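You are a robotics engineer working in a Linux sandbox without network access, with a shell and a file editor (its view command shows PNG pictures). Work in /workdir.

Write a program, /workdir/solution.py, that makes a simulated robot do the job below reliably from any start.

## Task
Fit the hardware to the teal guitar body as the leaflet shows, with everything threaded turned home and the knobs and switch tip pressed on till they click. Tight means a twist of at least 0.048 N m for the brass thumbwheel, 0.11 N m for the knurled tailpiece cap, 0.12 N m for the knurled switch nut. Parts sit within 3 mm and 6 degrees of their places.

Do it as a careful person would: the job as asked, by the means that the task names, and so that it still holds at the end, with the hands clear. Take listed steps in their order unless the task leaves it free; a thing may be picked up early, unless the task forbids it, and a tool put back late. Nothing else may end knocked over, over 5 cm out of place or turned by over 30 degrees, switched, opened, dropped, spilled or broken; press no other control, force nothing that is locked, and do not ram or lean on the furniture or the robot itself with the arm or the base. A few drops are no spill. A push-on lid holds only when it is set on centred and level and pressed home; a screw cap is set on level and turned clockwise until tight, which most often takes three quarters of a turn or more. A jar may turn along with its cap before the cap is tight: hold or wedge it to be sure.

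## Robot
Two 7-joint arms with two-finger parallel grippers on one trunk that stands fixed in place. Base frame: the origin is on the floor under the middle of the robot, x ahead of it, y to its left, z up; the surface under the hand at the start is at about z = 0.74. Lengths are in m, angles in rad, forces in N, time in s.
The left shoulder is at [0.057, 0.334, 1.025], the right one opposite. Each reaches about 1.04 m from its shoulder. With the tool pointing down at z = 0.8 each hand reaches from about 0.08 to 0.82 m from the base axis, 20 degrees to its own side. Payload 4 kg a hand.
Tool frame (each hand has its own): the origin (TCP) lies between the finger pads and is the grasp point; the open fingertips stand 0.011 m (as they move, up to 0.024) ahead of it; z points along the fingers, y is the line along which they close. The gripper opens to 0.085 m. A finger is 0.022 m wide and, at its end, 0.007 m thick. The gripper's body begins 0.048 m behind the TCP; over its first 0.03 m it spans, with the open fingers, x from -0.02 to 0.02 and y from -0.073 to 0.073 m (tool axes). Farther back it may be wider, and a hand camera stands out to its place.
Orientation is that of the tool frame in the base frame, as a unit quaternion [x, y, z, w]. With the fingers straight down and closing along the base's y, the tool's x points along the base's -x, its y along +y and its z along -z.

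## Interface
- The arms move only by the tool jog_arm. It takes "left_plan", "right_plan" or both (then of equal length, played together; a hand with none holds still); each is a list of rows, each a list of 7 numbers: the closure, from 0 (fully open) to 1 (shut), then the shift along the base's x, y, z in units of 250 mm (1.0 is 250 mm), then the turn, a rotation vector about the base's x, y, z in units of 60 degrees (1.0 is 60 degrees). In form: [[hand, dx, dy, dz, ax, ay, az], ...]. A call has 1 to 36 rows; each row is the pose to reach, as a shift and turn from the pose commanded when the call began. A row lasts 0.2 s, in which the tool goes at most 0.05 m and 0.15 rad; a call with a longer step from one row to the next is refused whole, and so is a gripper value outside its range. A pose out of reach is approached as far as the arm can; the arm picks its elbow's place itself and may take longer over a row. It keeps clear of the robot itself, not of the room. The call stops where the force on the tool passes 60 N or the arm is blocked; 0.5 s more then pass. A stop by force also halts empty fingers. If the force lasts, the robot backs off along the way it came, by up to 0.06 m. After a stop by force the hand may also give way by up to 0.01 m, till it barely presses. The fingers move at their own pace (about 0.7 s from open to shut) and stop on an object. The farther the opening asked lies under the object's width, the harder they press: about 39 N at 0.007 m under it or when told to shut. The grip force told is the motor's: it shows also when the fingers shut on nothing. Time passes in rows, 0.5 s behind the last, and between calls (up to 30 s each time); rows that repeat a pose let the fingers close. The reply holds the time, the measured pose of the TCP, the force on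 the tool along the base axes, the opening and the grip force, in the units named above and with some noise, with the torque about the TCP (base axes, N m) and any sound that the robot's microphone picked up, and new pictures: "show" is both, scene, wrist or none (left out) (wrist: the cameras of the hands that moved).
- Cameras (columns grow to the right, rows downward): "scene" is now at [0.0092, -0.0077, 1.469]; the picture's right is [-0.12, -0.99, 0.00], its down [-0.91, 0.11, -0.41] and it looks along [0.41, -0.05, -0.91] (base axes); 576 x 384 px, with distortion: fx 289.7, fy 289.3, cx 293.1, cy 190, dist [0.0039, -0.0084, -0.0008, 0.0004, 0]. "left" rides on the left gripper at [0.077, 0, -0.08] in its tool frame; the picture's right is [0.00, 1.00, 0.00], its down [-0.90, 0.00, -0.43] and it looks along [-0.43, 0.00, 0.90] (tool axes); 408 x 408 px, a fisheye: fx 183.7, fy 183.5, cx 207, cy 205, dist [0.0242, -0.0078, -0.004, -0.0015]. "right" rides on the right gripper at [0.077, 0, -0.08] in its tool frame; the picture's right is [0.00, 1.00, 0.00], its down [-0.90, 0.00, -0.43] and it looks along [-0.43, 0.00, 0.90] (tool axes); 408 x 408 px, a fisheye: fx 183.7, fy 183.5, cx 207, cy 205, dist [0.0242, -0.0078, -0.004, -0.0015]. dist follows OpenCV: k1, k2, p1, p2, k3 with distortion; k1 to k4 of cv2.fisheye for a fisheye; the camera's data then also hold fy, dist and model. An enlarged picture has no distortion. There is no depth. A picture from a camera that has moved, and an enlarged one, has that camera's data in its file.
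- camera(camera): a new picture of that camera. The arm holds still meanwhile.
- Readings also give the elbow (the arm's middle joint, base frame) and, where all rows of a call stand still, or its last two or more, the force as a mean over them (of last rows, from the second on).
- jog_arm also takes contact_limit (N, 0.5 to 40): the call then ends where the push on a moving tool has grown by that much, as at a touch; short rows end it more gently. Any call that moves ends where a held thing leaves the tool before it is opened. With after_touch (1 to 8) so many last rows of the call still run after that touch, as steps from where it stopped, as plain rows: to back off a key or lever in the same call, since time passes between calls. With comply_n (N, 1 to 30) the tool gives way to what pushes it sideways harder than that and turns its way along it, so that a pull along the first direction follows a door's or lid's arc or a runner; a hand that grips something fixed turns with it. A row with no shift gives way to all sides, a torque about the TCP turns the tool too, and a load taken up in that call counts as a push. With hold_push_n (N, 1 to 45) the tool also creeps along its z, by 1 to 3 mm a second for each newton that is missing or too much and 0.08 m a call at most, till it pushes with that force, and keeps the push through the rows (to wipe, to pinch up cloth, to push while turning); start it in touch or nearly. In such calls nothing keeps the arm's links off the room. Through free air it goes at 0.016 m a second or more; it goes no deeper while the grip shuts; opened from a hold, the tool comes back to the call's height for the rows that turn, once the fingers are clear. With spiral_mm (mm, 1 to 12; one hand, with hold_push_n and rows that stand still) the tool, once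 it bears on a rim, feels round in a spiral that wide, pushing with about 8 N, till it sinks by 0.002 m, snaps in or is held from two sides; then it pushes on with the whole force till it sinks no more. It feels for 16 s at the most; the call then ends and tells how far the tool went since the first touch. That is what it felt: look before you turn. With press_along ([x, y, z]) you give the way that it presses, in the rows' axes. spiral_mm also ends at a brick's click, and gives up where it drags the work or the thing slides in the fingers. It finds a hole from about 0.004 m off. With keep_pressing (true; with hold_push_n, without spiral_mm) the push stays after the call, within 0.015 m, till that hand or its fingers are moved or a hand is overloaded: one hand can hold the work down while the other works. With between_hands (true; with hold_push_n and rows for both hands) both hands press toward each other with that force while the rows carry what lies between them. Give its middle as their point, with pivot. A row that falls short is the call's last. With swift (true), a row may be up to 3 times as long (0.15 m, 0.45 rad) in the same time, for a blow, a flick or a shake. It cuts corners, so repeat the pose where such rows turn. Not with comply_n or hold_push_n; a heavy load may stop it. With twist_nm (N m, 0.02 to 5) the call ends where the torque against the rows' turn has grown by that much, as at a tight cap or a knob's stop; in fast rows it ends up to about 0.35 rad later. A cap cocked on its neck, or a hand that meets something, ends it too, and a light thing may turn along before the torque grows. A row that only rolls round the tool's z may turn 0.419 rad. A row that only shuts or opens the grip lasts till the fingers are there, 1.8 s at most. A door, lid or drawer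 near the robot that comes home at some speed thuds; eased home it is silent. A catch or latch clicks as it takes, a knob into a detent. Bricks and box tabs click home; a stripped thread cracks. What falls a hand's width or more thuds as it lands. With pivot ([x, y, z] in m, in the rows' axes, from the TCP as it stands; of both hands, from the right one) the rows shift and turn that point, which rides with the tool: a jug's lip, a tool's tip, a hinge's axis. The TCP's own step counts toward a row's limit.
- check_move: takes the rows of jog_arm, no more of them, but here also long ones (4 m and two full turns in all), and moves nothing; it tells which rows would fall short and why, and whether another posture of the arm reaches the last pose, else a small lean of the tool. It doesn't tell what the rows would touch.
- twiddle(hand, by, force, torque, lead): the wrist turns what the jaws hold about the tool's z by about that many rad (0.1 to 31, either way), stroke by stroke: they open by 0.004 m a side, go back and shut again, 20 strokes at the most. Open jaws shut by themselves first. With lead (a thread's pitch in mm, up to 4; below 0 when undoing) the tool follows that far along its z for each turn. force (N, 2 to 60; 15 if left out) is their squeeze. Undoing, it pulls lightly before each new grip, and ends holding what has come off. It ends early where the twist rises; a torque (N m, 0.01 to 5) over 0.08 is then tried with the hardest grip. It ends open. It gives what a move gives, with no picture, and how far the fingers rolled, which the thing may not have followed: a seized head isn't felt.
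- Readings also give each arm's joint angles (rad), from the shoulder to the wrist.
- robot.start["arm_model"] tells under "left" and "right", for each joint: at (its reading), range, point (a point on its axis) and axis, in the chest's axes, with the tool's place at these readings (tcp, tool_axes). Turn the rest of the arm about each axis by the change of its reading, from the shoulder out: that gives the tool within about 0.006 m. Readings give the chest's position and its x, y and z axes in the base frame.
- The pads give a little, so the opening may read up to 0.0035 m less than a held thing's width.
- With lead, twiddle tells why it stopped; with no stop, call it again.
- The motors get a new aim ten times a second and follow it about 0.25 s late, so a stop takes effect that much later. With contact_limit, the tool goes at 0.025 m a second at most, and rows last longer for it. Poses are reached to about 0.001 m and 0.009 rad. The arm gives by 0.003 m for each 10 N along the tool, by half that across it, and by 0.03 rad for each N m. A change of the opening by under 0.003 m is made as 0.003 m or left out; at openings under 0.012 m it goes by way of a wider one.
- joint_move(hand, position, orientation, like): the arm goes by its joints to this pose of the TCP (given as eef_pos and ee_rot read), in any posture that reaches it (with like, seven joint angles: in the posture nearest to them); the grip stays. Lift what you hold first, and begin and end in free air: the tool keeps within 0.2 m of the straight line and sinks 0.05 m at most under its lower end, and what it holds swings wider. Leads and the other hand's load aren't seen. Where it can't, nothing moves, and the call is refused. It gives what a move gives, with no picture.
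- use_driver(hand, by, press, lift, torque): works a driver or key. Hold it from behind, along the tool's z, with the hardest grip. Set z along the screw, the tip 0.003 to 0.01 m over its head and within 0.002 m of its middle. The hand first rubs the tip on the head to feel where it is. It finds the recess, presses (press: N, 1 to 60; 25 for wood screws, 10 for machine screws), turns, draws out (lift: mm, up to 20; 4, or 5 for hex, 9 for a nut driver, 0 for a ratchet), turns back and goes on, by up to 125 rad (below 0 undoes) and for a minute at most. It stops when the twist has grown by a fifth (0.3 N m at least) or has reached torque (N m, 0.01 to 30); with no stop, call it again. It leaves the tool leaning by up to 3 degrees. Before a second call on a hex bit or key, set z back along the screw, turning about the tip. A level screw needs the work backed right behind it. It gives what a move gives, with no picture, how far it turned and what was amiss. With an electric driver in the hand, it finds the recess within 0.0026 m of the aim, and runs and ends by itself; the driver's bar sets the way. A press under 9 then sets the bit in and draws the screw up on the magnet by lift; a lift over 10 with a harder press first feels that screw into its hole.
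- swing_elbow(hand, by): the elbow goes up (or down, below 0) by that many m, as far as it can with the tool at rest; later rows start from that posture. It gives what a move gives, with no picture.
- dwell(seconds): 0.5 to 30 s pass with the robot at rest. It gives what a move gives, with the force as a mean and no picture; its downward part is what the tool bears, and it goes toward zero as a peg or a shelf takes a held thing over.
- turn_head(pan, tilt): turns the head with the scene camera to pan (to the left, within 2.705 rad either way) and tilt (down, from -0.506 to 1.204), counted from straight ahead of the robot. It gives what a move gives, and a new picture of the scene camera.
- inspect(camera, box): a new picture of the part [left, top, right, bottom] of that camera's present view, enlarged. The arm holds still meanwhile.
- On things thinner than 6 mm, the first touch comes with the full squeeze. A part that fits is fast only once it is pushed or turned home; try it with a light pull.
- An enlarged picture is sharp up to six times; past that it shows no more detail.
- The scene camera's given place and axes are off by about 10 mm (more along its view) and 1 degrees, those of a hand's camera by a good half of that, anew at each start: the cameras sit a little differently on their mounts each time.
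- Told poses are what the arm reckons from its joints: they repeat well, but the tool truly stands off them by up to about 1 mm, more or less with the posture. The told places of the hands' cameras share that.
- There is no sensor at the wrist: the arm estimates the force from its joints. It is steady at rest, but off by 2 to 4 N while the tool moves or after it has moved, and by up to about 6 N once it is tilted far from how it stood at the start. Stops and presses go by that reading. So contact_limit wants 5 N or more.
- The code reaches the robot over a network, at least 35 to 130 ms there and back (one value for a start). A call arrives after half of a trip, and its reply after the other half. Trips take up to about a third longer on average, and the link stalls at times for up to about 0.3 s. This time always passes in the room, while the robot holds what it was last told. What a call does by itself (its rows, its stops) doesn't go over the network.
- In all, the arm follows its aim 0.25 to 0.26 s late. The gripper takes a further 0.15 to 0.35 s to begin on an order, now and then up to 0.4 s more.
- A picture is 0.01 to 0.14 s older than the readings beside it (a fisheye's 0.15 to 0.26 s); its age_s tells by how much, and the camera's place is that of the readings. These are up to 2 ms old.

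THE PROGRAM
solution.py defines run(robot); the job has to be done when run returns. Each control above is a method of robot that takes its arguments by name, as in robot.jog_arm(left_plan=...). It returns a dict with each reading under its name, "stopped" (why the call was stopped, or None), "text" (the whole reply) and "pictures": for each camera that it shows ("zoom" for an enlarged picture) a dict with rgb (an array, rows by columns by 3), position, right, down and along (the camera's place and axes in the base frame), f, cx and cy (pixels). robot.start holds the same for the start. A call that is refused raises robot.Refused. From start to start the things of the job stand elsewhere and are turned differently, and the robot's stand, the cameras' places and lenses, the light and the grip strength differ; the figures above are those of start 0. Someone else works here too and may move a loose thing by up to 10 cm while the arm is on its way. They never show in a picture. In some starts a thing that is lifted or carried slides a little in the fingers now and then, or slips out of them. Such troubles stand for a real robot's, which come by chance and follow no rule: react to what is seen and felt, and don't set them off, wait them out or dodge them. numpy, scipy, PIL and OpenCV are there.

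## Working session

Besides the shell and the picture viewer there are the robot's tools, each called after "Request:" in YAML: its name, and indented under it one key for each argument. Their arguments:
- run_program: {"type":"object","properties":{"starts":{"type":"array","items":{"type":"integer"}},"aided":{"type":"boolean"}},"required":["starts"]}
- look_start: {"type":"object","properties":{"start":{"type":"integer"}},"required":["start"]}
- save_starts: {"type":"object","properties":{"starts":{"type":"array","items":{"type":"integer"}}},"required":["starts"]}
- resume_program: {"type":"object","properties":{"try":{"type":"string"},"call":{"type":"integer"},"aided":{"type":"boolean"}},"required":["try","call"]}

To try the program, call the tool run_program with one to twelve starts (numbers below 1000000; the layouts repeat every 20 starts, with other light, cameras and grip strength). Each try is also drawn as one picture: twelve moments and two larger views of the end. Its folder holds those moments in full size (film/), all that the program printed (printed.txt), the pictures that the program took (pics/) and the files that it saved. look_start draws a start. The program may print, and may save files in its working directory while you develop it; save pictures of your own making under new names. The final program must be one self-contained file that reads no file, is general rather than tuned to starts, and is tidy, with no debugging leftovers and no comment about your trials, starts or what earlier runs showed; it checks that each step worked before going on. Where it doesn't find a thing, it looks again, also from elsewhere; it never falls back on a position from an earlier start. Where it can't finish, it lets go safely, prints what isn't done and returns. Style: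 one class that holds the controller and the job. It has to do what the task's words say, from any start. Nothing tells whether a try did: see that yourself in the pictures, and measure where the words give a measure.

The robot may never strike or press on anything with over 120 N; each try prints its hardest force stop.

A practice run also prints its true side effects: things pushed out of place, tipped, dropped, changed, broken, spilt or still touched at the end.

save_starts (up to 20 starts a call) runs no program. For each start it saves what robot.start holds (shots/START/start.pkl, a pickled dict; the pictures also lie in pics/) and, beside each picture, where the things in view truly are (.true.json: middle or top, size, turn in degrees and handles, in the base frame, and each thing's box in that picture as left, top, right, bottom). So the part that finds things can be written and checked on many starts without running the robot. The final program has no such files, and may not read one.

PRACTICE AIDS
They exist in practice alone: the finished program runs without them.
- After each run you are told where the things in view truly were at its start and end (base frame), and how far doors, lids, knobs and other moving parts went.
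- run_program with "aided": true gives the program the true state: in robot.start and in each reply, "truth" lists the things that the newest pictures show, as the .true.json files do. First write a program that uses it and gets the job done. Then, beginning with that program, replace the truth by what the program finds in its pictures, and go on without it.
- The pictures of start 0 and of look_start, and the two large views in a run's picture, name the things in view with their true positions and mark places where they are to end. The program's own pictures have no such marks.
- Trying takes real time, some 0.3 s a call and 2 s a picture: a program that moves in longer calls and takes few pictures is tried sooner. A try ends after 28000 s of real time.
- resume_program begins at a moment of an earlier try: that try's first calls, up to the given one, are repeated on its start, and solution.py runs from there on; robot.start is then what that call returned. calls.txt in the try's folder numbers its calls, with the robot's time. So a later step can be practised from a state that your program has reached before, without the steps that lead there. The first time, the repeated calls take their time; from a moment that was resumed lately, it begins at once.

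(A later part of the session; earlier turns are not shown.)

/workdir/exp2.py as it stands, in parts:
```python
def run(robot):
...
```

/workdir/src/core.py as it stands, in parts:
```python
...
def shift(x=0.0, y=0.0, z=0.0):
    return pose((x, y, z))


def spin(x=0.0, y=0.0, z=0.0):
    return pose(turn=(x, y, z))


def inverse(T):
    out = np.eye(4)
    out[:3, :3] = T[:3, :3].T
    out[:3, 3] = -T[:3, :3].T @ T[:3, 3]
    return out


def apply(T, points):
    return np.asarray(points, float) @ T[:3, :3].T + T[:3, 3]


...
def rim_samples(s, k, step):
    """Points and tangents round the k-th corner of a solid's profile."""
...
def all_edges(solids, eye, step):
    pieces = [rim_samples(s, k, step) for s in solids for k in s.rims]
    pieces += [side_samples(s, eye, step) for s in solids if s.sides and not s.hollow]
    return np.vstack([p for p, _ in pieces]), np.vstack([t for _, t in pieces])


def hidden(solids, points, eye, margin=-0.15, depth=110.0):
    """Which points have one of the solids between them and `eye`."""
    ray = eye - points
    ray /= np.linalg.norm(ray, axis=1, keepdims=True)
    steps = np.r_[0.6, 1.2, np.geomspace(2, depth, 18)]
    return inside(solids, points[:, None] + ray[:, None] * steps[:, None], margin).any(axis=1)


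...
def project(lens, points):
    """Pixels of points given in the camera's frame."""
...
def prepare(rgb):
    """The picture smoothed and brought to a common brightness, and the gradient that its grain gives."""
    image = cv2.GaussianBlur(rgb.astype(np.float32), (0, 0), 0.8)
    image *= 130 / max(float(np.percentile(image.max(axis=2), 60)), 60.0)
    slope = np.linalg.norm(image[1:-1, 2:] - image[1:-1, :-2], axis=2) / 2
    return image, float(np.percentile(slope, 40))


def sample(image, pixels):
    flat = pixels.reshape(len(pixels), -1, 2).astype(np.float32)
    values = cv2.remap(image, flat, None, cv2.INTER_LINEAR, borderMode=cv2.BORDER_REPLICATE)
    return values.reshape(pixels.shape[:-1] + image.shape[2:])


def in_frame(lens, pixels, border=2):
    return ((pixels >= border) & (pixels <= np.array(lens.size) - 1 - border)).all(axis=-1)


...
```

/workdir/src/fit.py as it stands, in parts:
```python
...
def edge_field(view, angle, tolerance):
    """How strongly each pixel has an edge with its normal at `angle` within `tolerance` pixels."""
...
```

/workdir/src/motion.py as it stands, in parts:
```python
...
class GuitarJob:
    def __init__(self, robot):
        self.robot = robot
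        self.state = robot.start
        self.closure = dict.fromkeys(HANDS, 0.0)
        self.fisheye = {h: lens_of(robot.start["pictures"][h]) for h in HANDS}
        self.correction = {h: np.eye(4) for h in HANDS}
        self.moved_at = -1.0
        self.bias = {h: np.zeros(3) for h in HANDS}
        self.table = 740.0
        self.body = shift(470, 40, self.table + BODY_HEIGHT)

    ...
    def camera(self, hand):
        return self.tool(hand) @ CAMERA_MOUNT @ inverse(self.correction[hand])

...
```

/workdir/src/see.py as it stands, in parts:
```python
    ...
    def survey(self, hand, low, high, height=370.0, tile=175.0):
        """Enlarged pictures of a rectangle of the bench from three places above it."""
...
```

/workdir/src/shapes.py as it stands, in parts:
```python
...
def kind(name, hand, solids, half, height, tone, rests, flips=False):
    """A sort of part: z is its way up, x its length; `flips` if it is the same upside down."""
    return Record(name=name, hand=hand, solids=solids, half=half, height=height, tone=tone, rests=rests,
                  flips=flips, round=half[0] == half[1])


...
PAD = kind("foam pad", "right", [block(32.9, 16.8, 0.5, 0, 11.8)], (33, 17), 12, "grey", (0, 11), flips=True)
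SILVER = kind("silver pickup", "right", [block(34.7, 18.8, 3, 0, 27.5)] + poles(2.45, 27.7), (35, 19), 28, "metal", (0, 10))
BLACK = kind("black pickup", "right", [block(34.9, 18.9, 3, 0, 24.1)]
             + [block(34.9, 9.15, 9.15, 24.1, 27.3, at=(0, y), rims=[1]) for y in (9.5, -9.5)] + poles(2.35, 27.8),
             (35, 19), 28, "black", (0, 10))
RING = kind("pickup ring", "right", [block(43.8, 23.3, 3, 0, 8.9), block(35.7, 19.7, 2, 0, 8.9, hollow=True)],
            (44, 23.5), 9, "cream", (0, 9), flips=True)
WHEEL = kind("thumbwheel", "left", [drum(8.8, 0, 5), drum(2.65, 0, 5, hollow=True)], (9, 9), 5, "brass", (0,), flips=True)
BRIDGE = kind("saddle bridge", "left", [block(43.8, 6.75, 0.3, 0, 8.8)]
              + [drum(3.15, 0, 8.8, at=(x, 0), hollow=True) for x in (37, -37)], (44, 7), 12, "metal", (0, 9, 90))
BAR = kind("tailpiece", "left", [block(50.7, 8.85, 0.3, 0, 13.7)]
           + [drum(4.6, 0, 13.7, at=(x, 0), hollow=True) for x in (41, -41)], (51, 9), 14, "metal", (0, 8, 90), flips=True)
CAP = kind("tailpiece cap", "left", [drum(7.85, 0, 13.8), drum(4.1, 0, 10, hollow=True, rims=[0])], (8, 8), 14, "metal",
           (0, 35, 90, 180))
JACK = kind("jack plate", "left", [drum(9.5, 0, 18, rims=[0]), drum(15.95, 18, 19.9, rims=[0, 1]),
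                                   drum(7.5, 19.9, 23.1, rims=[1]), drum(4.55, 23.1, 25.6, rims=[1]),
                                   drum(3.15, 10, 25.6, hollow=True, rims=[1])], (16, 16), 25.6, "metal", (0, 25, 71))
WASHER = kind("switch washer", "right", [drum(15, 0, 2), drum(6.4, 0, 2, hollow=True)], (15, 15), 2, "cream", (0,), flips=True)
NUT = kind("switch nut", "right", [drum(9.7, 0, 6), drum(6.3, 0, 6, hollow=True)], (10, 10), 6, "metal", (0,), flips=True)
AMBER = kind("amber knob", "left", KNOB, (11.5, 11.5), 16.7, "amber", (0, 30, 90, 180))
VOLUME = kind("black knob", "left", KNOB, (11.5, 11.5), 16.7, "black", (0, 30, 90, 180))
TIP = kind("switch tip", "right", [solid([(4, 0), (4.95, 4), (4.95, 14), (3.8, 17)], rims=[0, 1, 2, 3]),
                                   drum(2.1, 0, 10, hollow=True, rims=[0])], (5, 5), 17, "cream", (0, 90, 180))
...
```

View /tmp/o.png

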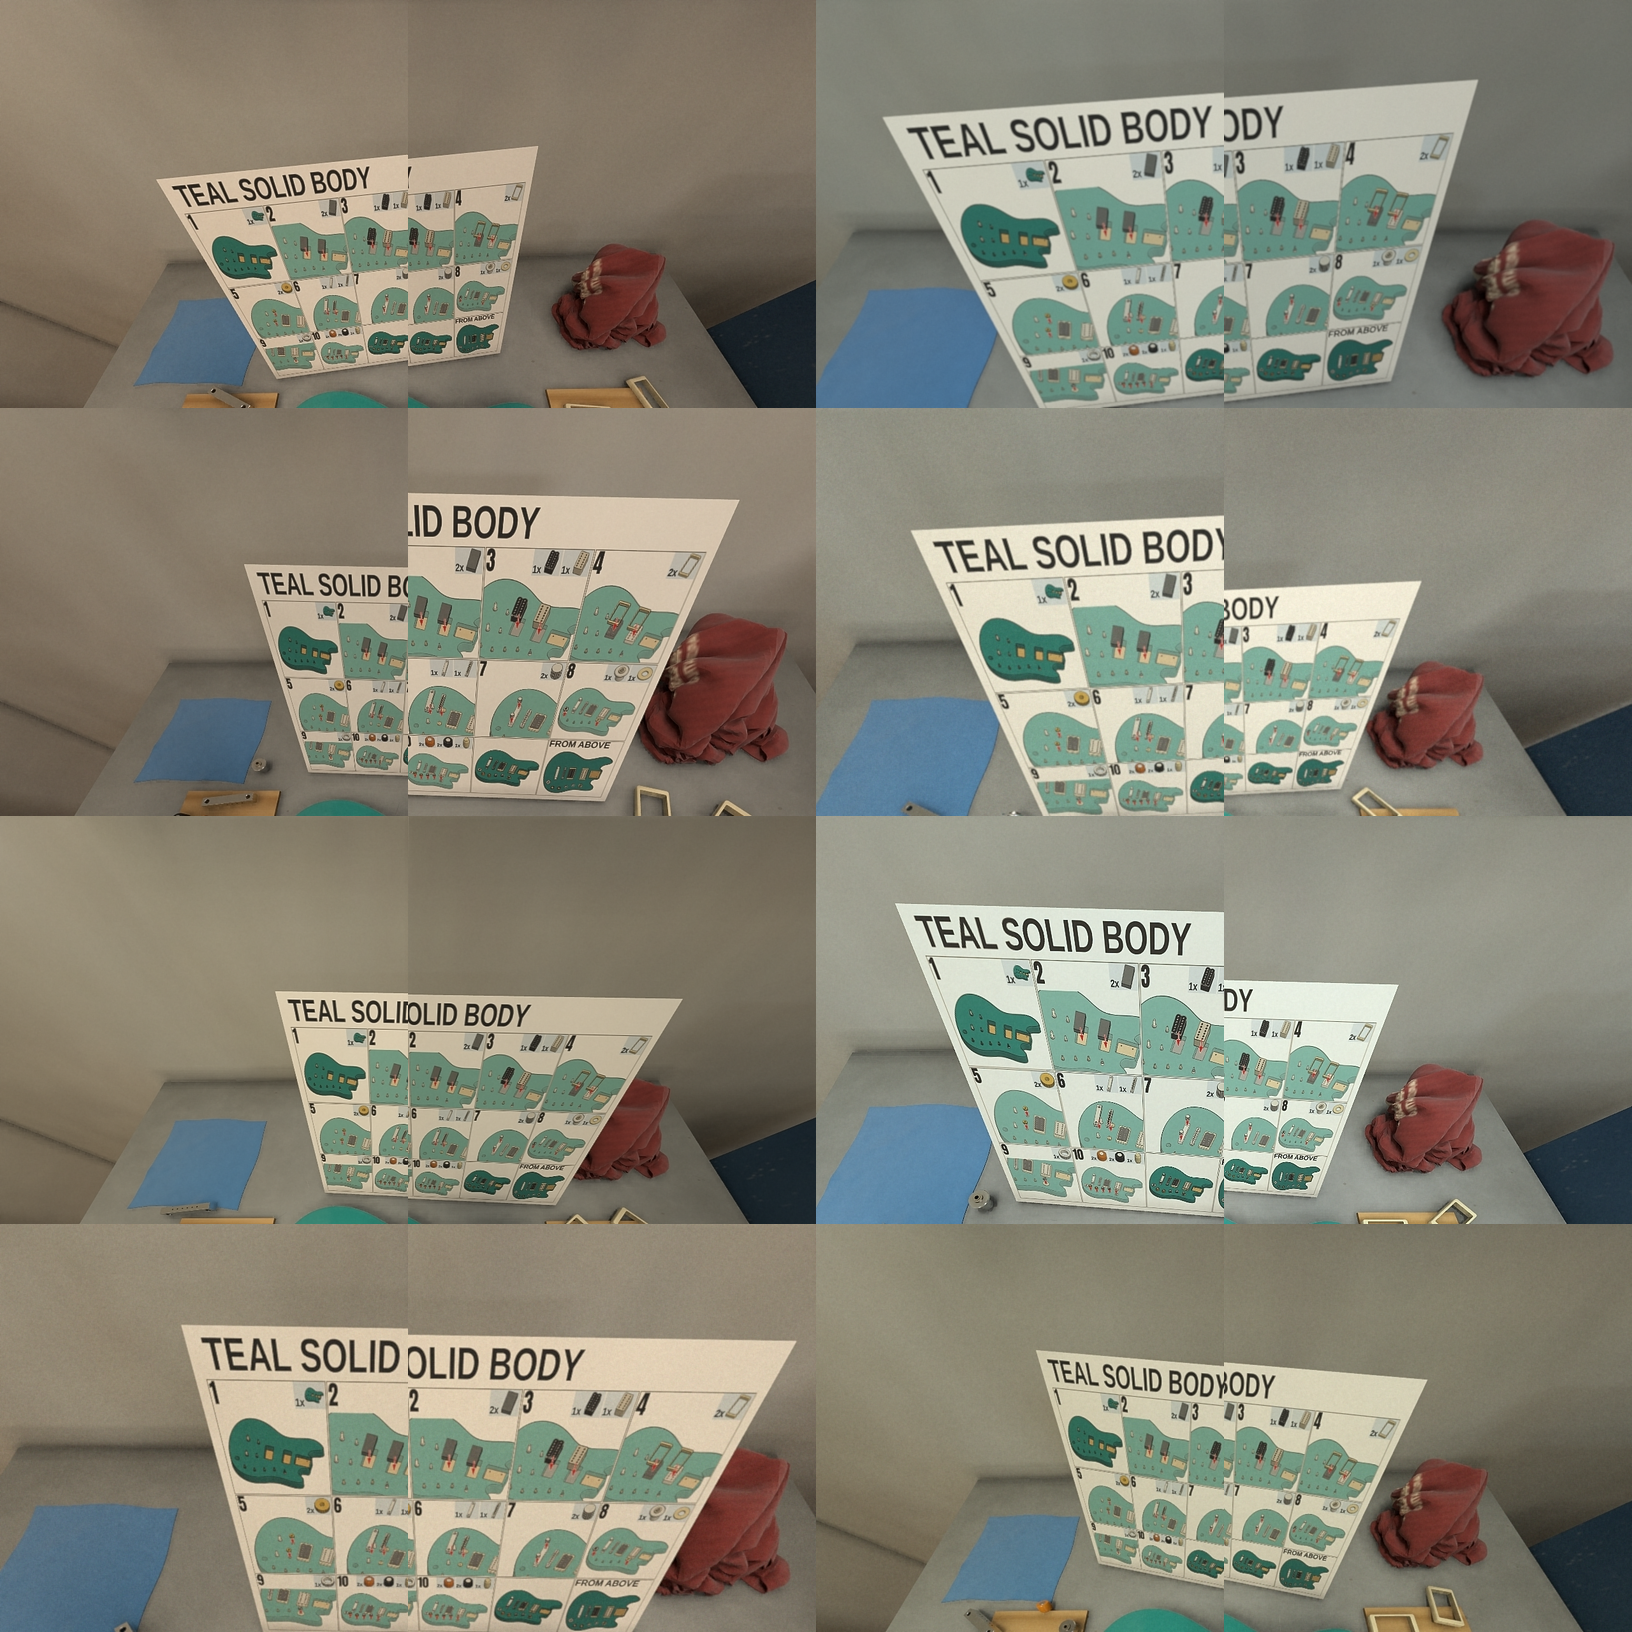

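```bash
cd /workdir
cat > src/find.py <<'EOF'


# ---------------------------------------------------------------- searching the bench
#
# A chart lays pictures from several places flat on the bench. An edge at some height falls on the same spot
# from all of them only in the chart's layer for that height.

MARGIN = 60


def chart_of(views, low, high, level):
    low, size = np.floor(low) - MARGIN, np.ceil(np.subtract(high, low)).astype(int) + 2 * MARGIN
    x, y = np.meshgrid(*(low[i] + np.arange(2 * size[i], dtype=np.float32) / 2 for i in (0, 1)), indexing="ij")
    ground, stations = np.dstack([x, y, np.full_like(x, level)]), {}
    for view in views:
        M = inverse(view.camera)
        rows, columns = np.nonzero(in_frame(view.lens, project(view.lens, apply(M, ground[::16, ::16]))))
        if not len(rows):
            continue
        part = tuple(slice(max(16 * v.min() - 16, 0), 16 * v.max() + 32) for v in (rows, columns))
        pixels = project(view.lens, apply(M, ground[part]))
        flat, seen = Record(image=sample(view.image, pixels), grain=view.grain), in_frame(view.lens, pixels, 4)
        fields = stations.setdefault(tuple(np.round(view.camera[:3, 3], -1)), (view.camera[:3, 3], np.zeros((8, *size), np.float32)))[1]
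        for k in range(8):
            field = (edge_field(flat, -k * math.pi / 8, 2) * seen)[::2, ::2]
            kept = fields[k, part[0].start // 2:, part[1].start // 2:][:field.shape[0], :field.shape[1]]
            np.maximum(kept, field, out=kept)
    for _, fields in stations.values():
        fields -= 0.6 * np.stack([cv2.GaussianBlur(f, (0, 0), 4) for f in fields])
    return Record(low=low, size=size, level=level, stations=list(stations.values()), layers={})


def layer(chart, z):
    if z not in chart.layers:
        total = np.zeros((8, *chart.size), np.float32)
        for eye, fields in chart.stations:
            scale = (eye[2] - chart.level) / (eye[2] - z)
            x, y = (eye[:2] - chart.low) * (1 - scale)
            for k in range(8):
                total[k] += cv2.warpAffine(fields[k], np.array([[scale, 0, y], [0, scale, x]]), tuple(chart.size[::-1]),
                                           flags=cv2.INTER_LINEAR | cv2.WARP_INVERSE_MAP)
        chart.layers[z] = (total * (120 / len(chart.stations))).astype(np.int8)
    return chart.layers[z]


def match(chart, points, tangents, margin=MARGIN):
    """For each spot of the chart, how well it shows these edges when they are shifted there."""
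    rows, columns = chart.size - 2 * margin
    total = np.zeros((rows, columns), np.int16)
    bins = np.round(np.arctan2(tangents[:, 1], tangents[:, 0]) * 8 / math.pi).astype(int) % 8
    for (i, j), z, k in zip(np.round(points[:, :2]).astype(int) + margin, np.round(points[:, 2] / 2) * 2, bins):
        total += layer(chart, z)[k, i:i + rows, j:j + columns]
    return total * np.float32(1 / (120 * len(points)))


def middle_of(kind, T):
    return apply(T, (0, 0, kind.height / 2))


def outline_of(kind, T):
    """Points on a part's outer edges."""
    return apply(T, np.vstack([rim_samples(s, k, 3.0)[0] for s in kind.solids if not s.hollow for k in range(len(s.z))]))


def tilt_of(T):
    return math.acos(min(1.0, max(-1.0, T[2, 2])))


def resting(kind, tilt):
    """A part tipped about its length, with its middle over the origin and its lowest point at height 0."""
    T = spin(x=math.radians(tilt)) @ shift(z=-kind.height / 2)
    return shift(z=-outline_of(kind, T)[:, 2].min()) @ T


def seen_from_above(kind, T, count=56):
    """The nearly level edges that a part shows from above."""
    eye = apply(inverse(T), (0, 0, 2000))
    points, tangents = all_edges(kind.solids, eye, 1.0)
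    keep = ~hidden(kind.solids, points, eye, -0.4) & (np.abs(tangents @ T[2, :3]) < 0.6)
    pick = np.unique(np.linspace(0, keep.sum() - 1, count).astype(int))
    return apply(T, points[keep][pick]), tangents[keep][pick] @ T[:3, :3].T


def candidates(chart, kind, tilt, floors, count):
    """The likeliest places for a kind of part in one way of resting: (score, pose) pairs."""
    rest = resting(kind, tilt)
    points, tangents = seen_from_above(kind, rest)
    span = 180 if not kind.round else 360 if tilt % 180 else 1
    turns = [shift(z=z) @ spin(z=a) for z in floors for a in np.radians(np.arange(0, span, 15 if kind.round else 3))]
    best, which = np.full(chart.size - 2 * MARGIN, -1, np.float32), np.zeros(chart.size - 2 * MARGIN, int)
    for n, M in enumerate(turns):
        score = match(chart, apply(M, points), tangents @ M[:3, :3].T)
        np.putmask(which, score > best, n)
        np.maximum(best, score, out=best)
    found = []
    for _ in range(count):
        i, j = np.unravel_index(best.argmax(), best.shape)
        found.append((float(best[i, j]), shift(*(chart.low + MARGIN + (i, j))) @ turns[which[i, j]] @ rest))
        cv2.circle(best, (int(j), int(i)), int(max(kind.half[1], 6)), -1, -1)
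    return found
EOF
cat > offl.py <<'EOF'
import sys,pickle,glob,time,subprocess
subprocess.run("cd /workdir; cat src/core.py src/shapes.py src/fit.py $(for f in find motion see grasp job; do [ -f src/$f.py ] && echo src/$f.py; done) > /tmp/lib_%d.py"%__import__('os').getpid(),shell=True)
exec(compile(open('/tmp/lib_%d.py'%__import__('os').getpid()).read(),'/tmp/lib_%d.py'%__import__('os').getpid(),'exec'))
np.set_printoptions(precision=2,suppress=True,linewidth=170)
cv2.setNumThreads(1)
def unpack(d,corr=None):
    v=Record(**d); v.lens=Record(**v.lens); v.image,v.grain=prepare(v.rgb)
    if corr is not None: v.camera=v.told@inverse(corr[v.hand])
    return v
def load(s):
    d=pickle.load(open(sorted(glob.glob(f'/workdir/runs/0[01]?_start{s}/survey.pkl'))[-1],'rb'))
    j=GuitarJob.__new__(GuitarJob); j.correction=d['correction']; j.body=d['body']; j.table=d['table']; j.state={'time':0}
    j.note=lambda *a: print(*[f'{w:.2f}' if isinstance(w,float) else w for w in a])
    return j,{k:[unpack(v,d['correction']) for v in x] for k,x in d['views'].items()}
def draw(v,items,scale=2,col=(255,0,255)):
    im=cv2.resize(v.rgb[:,:,::-1],None,fx=scale,fy=scale,interpolation=cv2.INTER_CUBIC)
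    for sol,T in items:
        M=inverse(v.camera)@T; eye=inverse(M)[:3,3]
        P,_=all_edges(sol,eye,1.5); P=P[~hidden(sol,P,eye)]
        for u in project(v.lens,apply(M,P)):
            u=(u+0.5)*scale-0.5
            if abs(u).max()<1e4: cv2.circle(im,(int(u[0]*8),int(u[1]*8)),5,col,-1,cv2.LINE_AA,3)
    return im
def tile(ims,cols,out='/tmp/o.png'):
    H=max(i.shape[0] for i in ims); W=max(i.shape[1] for i in ims)
    ims=[cv2.copyMakeBorder(i,0,H-i.shape[0],0,W-i.shape[1],0) for i in ims]
    while len(ims)%cols: ims.append(np.zeros((H,W,3),np.uint8))
    cv2.imwrite(out,np.vstack([np.hstack(ims[i:i+cols]) for i in range(0,len(ims),cols)]))
def ortho(views,low,high,z,ppm=1.5,items=()):
    x,y=np.meshgrid(np.arange(high[0],low[0],-1/ppm),np.arange(high[1],low[1],-1/ppm),indexing='ij')
    G=np.dstack([x,y,np.full_like(x,z)]); out=np.zeros(x.shape+(3,),np.uint8)
    for v in sorted(views,key=lambda v:v.lens.fx):
        px=project(v.lens,apply(inverse(v.camera),G)); ok=in_frame(v.lens,px)
        out[ok]=sample(v.rgb,px)[ok][:,::-1]
    eye=views[0].camera[:3,3]
    for name,sol,T in items:
        e=apply(inverse(T),eye); P,_=all_edges(sol,e,2.0); P=apply(T,P[~hidden(sol,P,e)])
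        Q=eye+(P-eye)*((z-eye[2])/(P[:,2:]-eye[2]))
        U=np.c_[(high[1]-Q[:,1])*ppm,(high[0]-Q[:,0])*ppm]
        for u in U: cv2.circle(out,(int(u[0]*8),int(u[1]*8)),4,(255,0,255),-1,cv2.LINE_AA,3)
        if len(U): cv2.putText(out,name,(int(U[:,0].min()),int(U[:,1].min())-2),0,0.38,(0,0,160),1,cv2.LINE_AA)
    return out
TRUTH=pickle.load(open('/workdir/truth.pkl','rb'))
RECT={'left':((-185,200),(315,510)),'right':((-185,-545),(315,-215))}
KINDS=[PAD,SILVER,BLACK,RING,WHEEL,BRIDGE,BAR,CAP,JACK,WASHER,NUT,AMBER,VOLUME,TIP]
EOF
cat > /tmp/t.py <<'EOF'
exec(open('/workdir/offl.py').read())
ims=[]
for s in range(int(sys.argv[2]),int(sys.argv[3])):
    j,V=load(s); c=j.body[:2,3]; h=sys.argv[1]
    lo,hi=c+RECT[h][0],c+RECT[h][1]
    im=ortho(V[h][12:],lo,hi,750,1.2); cv2.putText(im,str(s),(5,20),0,0.7,(0,0,255),2); ims.append(im)
tile(ims,5)
EOF
python3 /tmp/t.py left 0 10; cp /tmp/o.png /tmp/o1.png; python3 /tmp/t.py left 10 20;  cp /tmp/o.png /tmp/o2.png
```

```text
(no output)
```

View /tmp/o1.png

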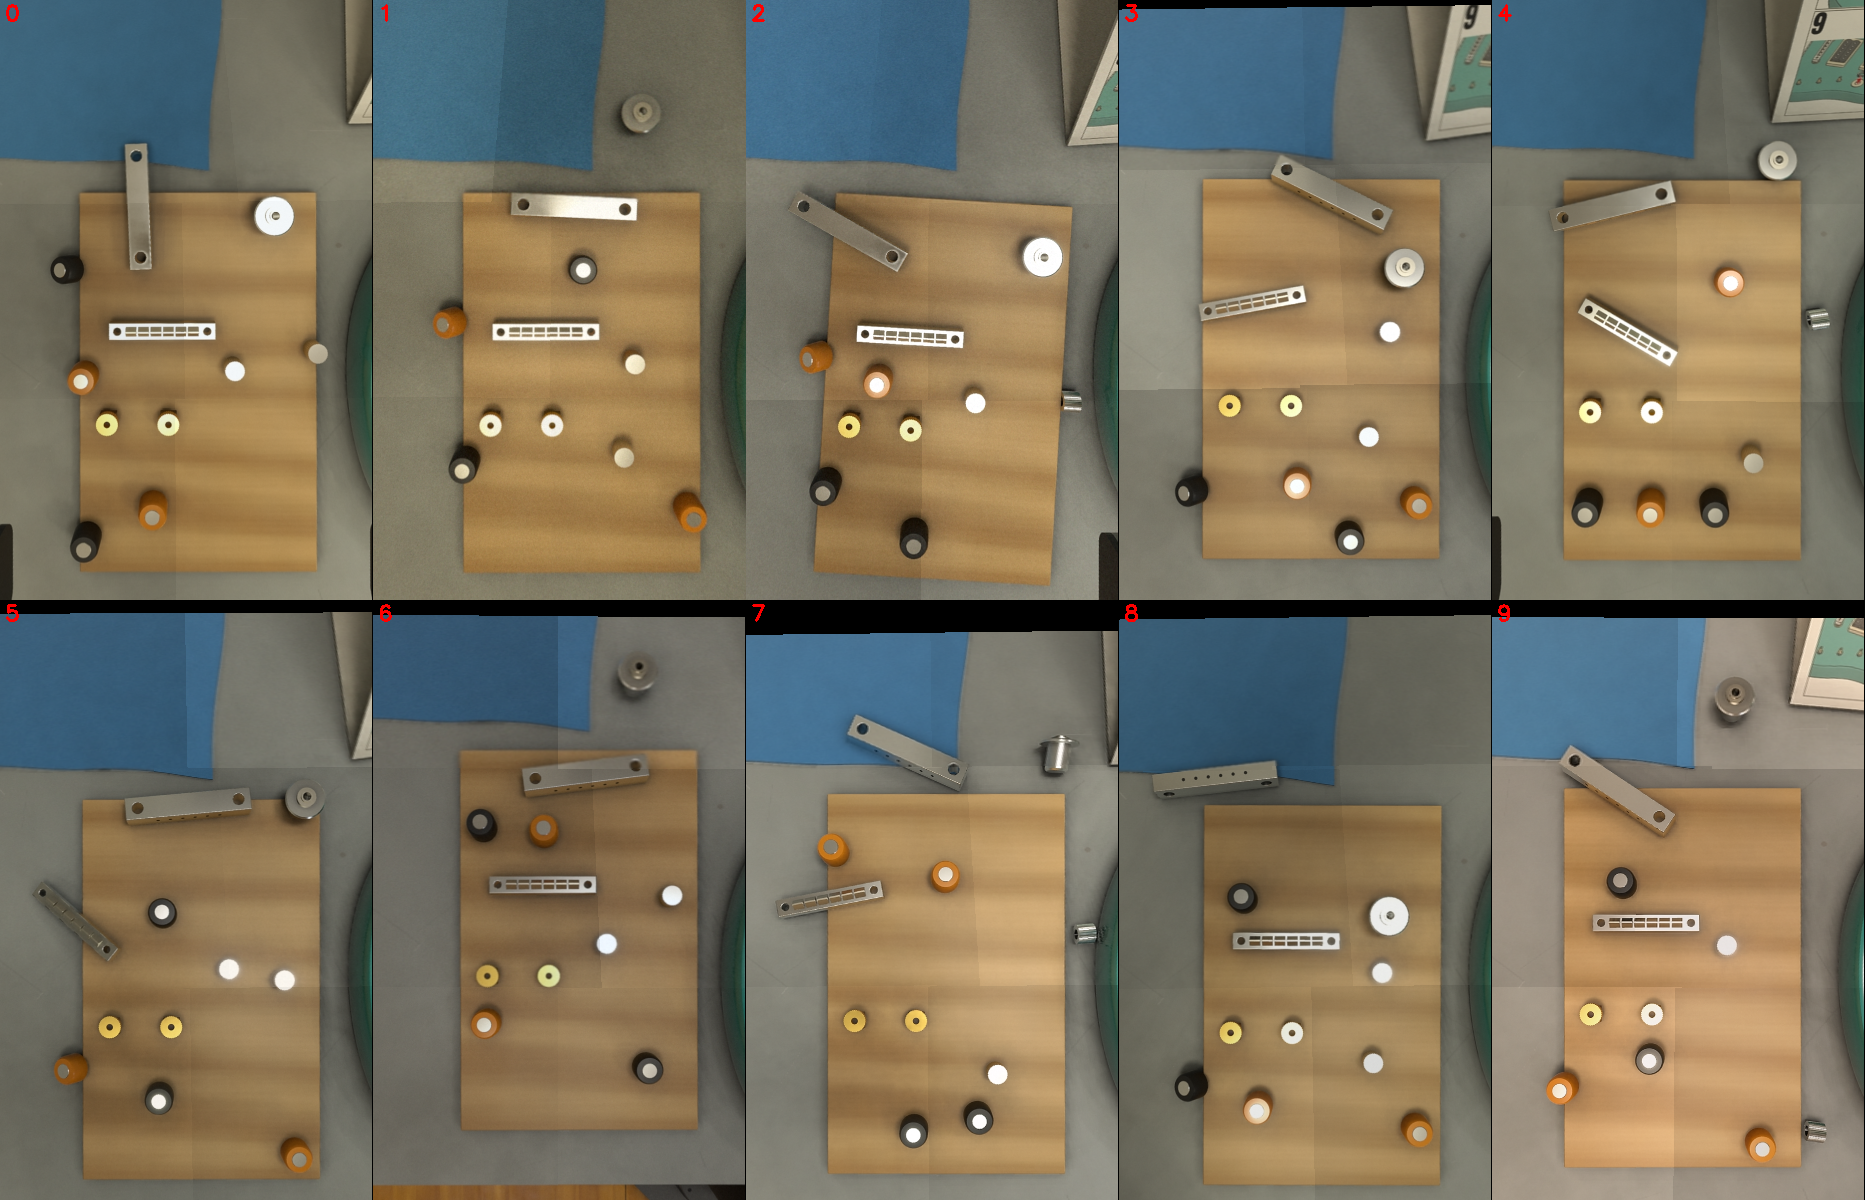

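View /tmp/o2.png

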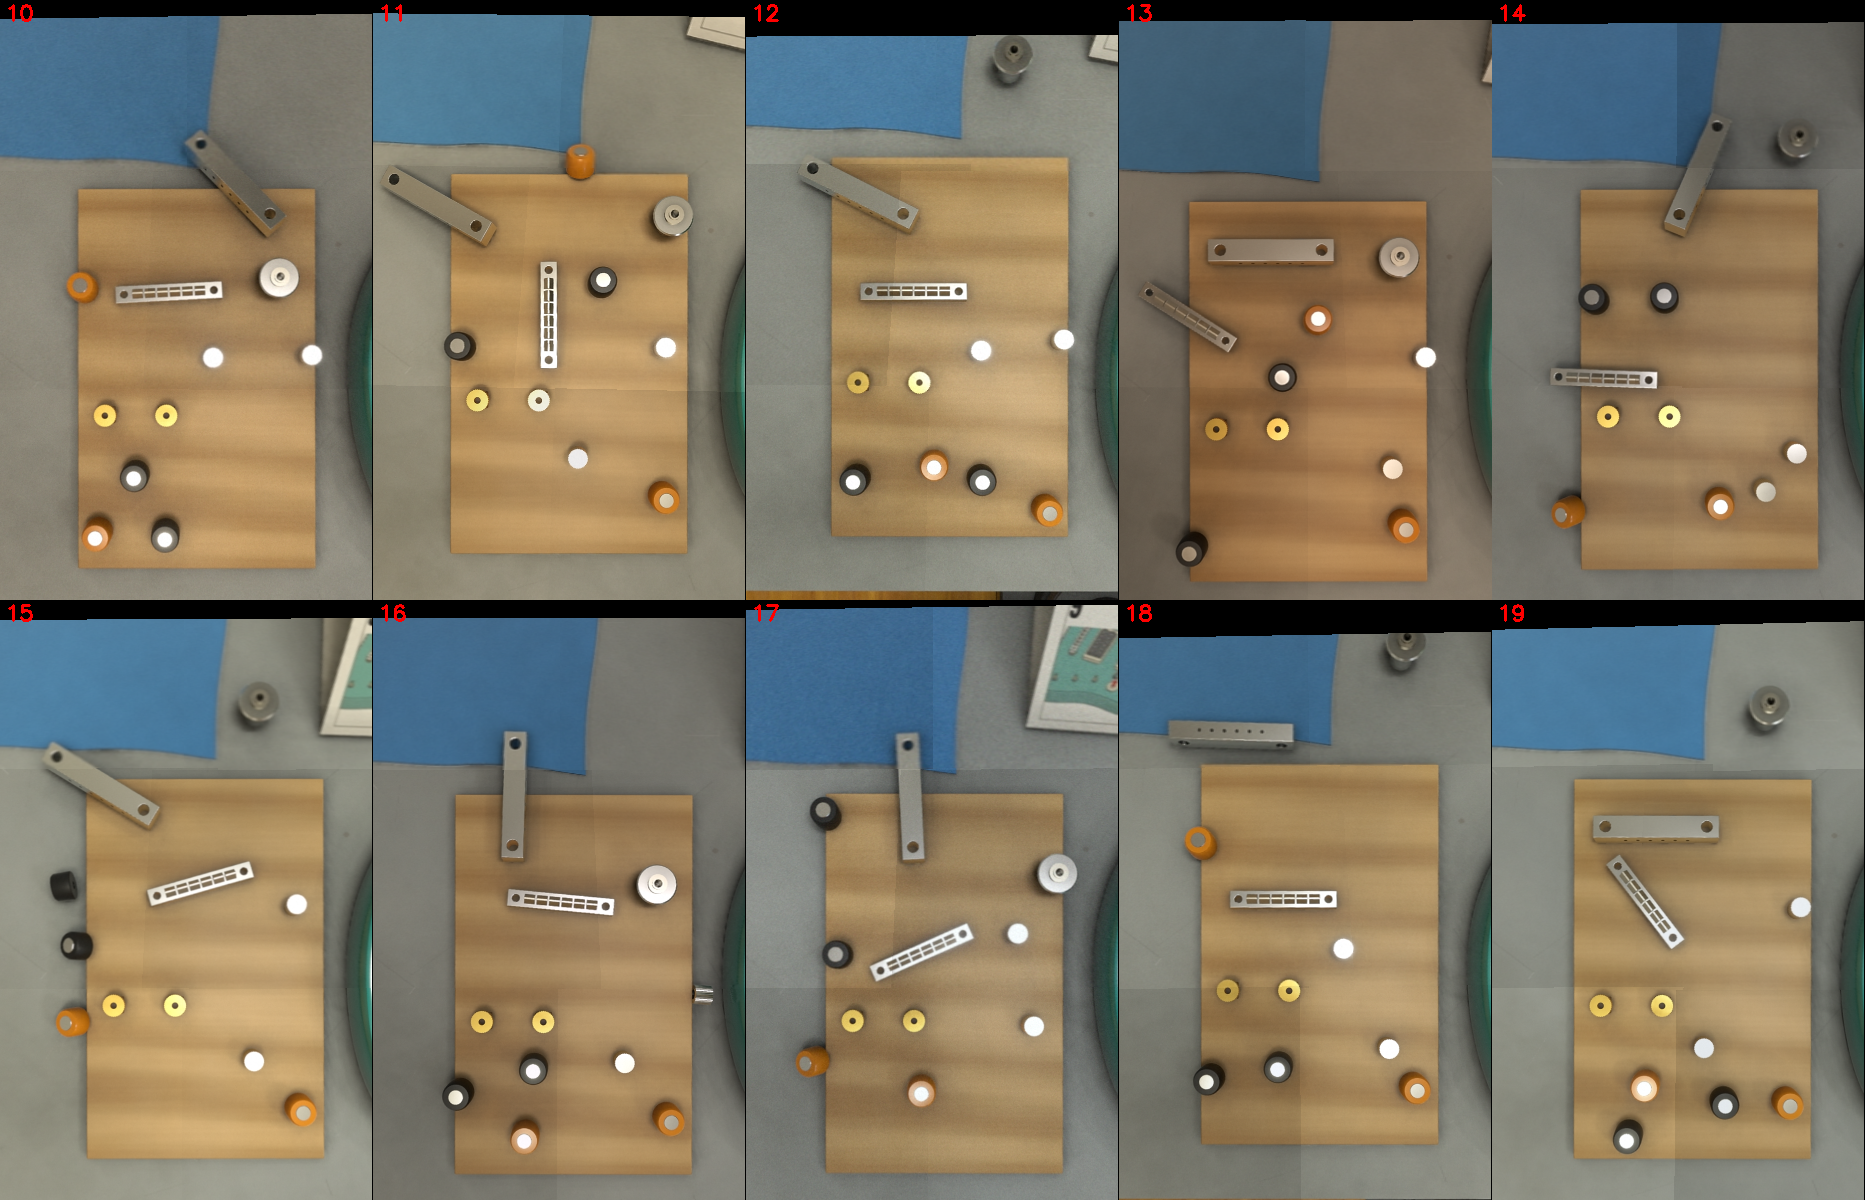

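```bash
cd /workdir && python3 /tmp/t.py right 0 10; cp /tmp/o.png /tmp/o1.png; python3 /tmp/t.py right 10 20;  cp /tmp/o.png /tmp/o2.png
```

```text
(no output)
```

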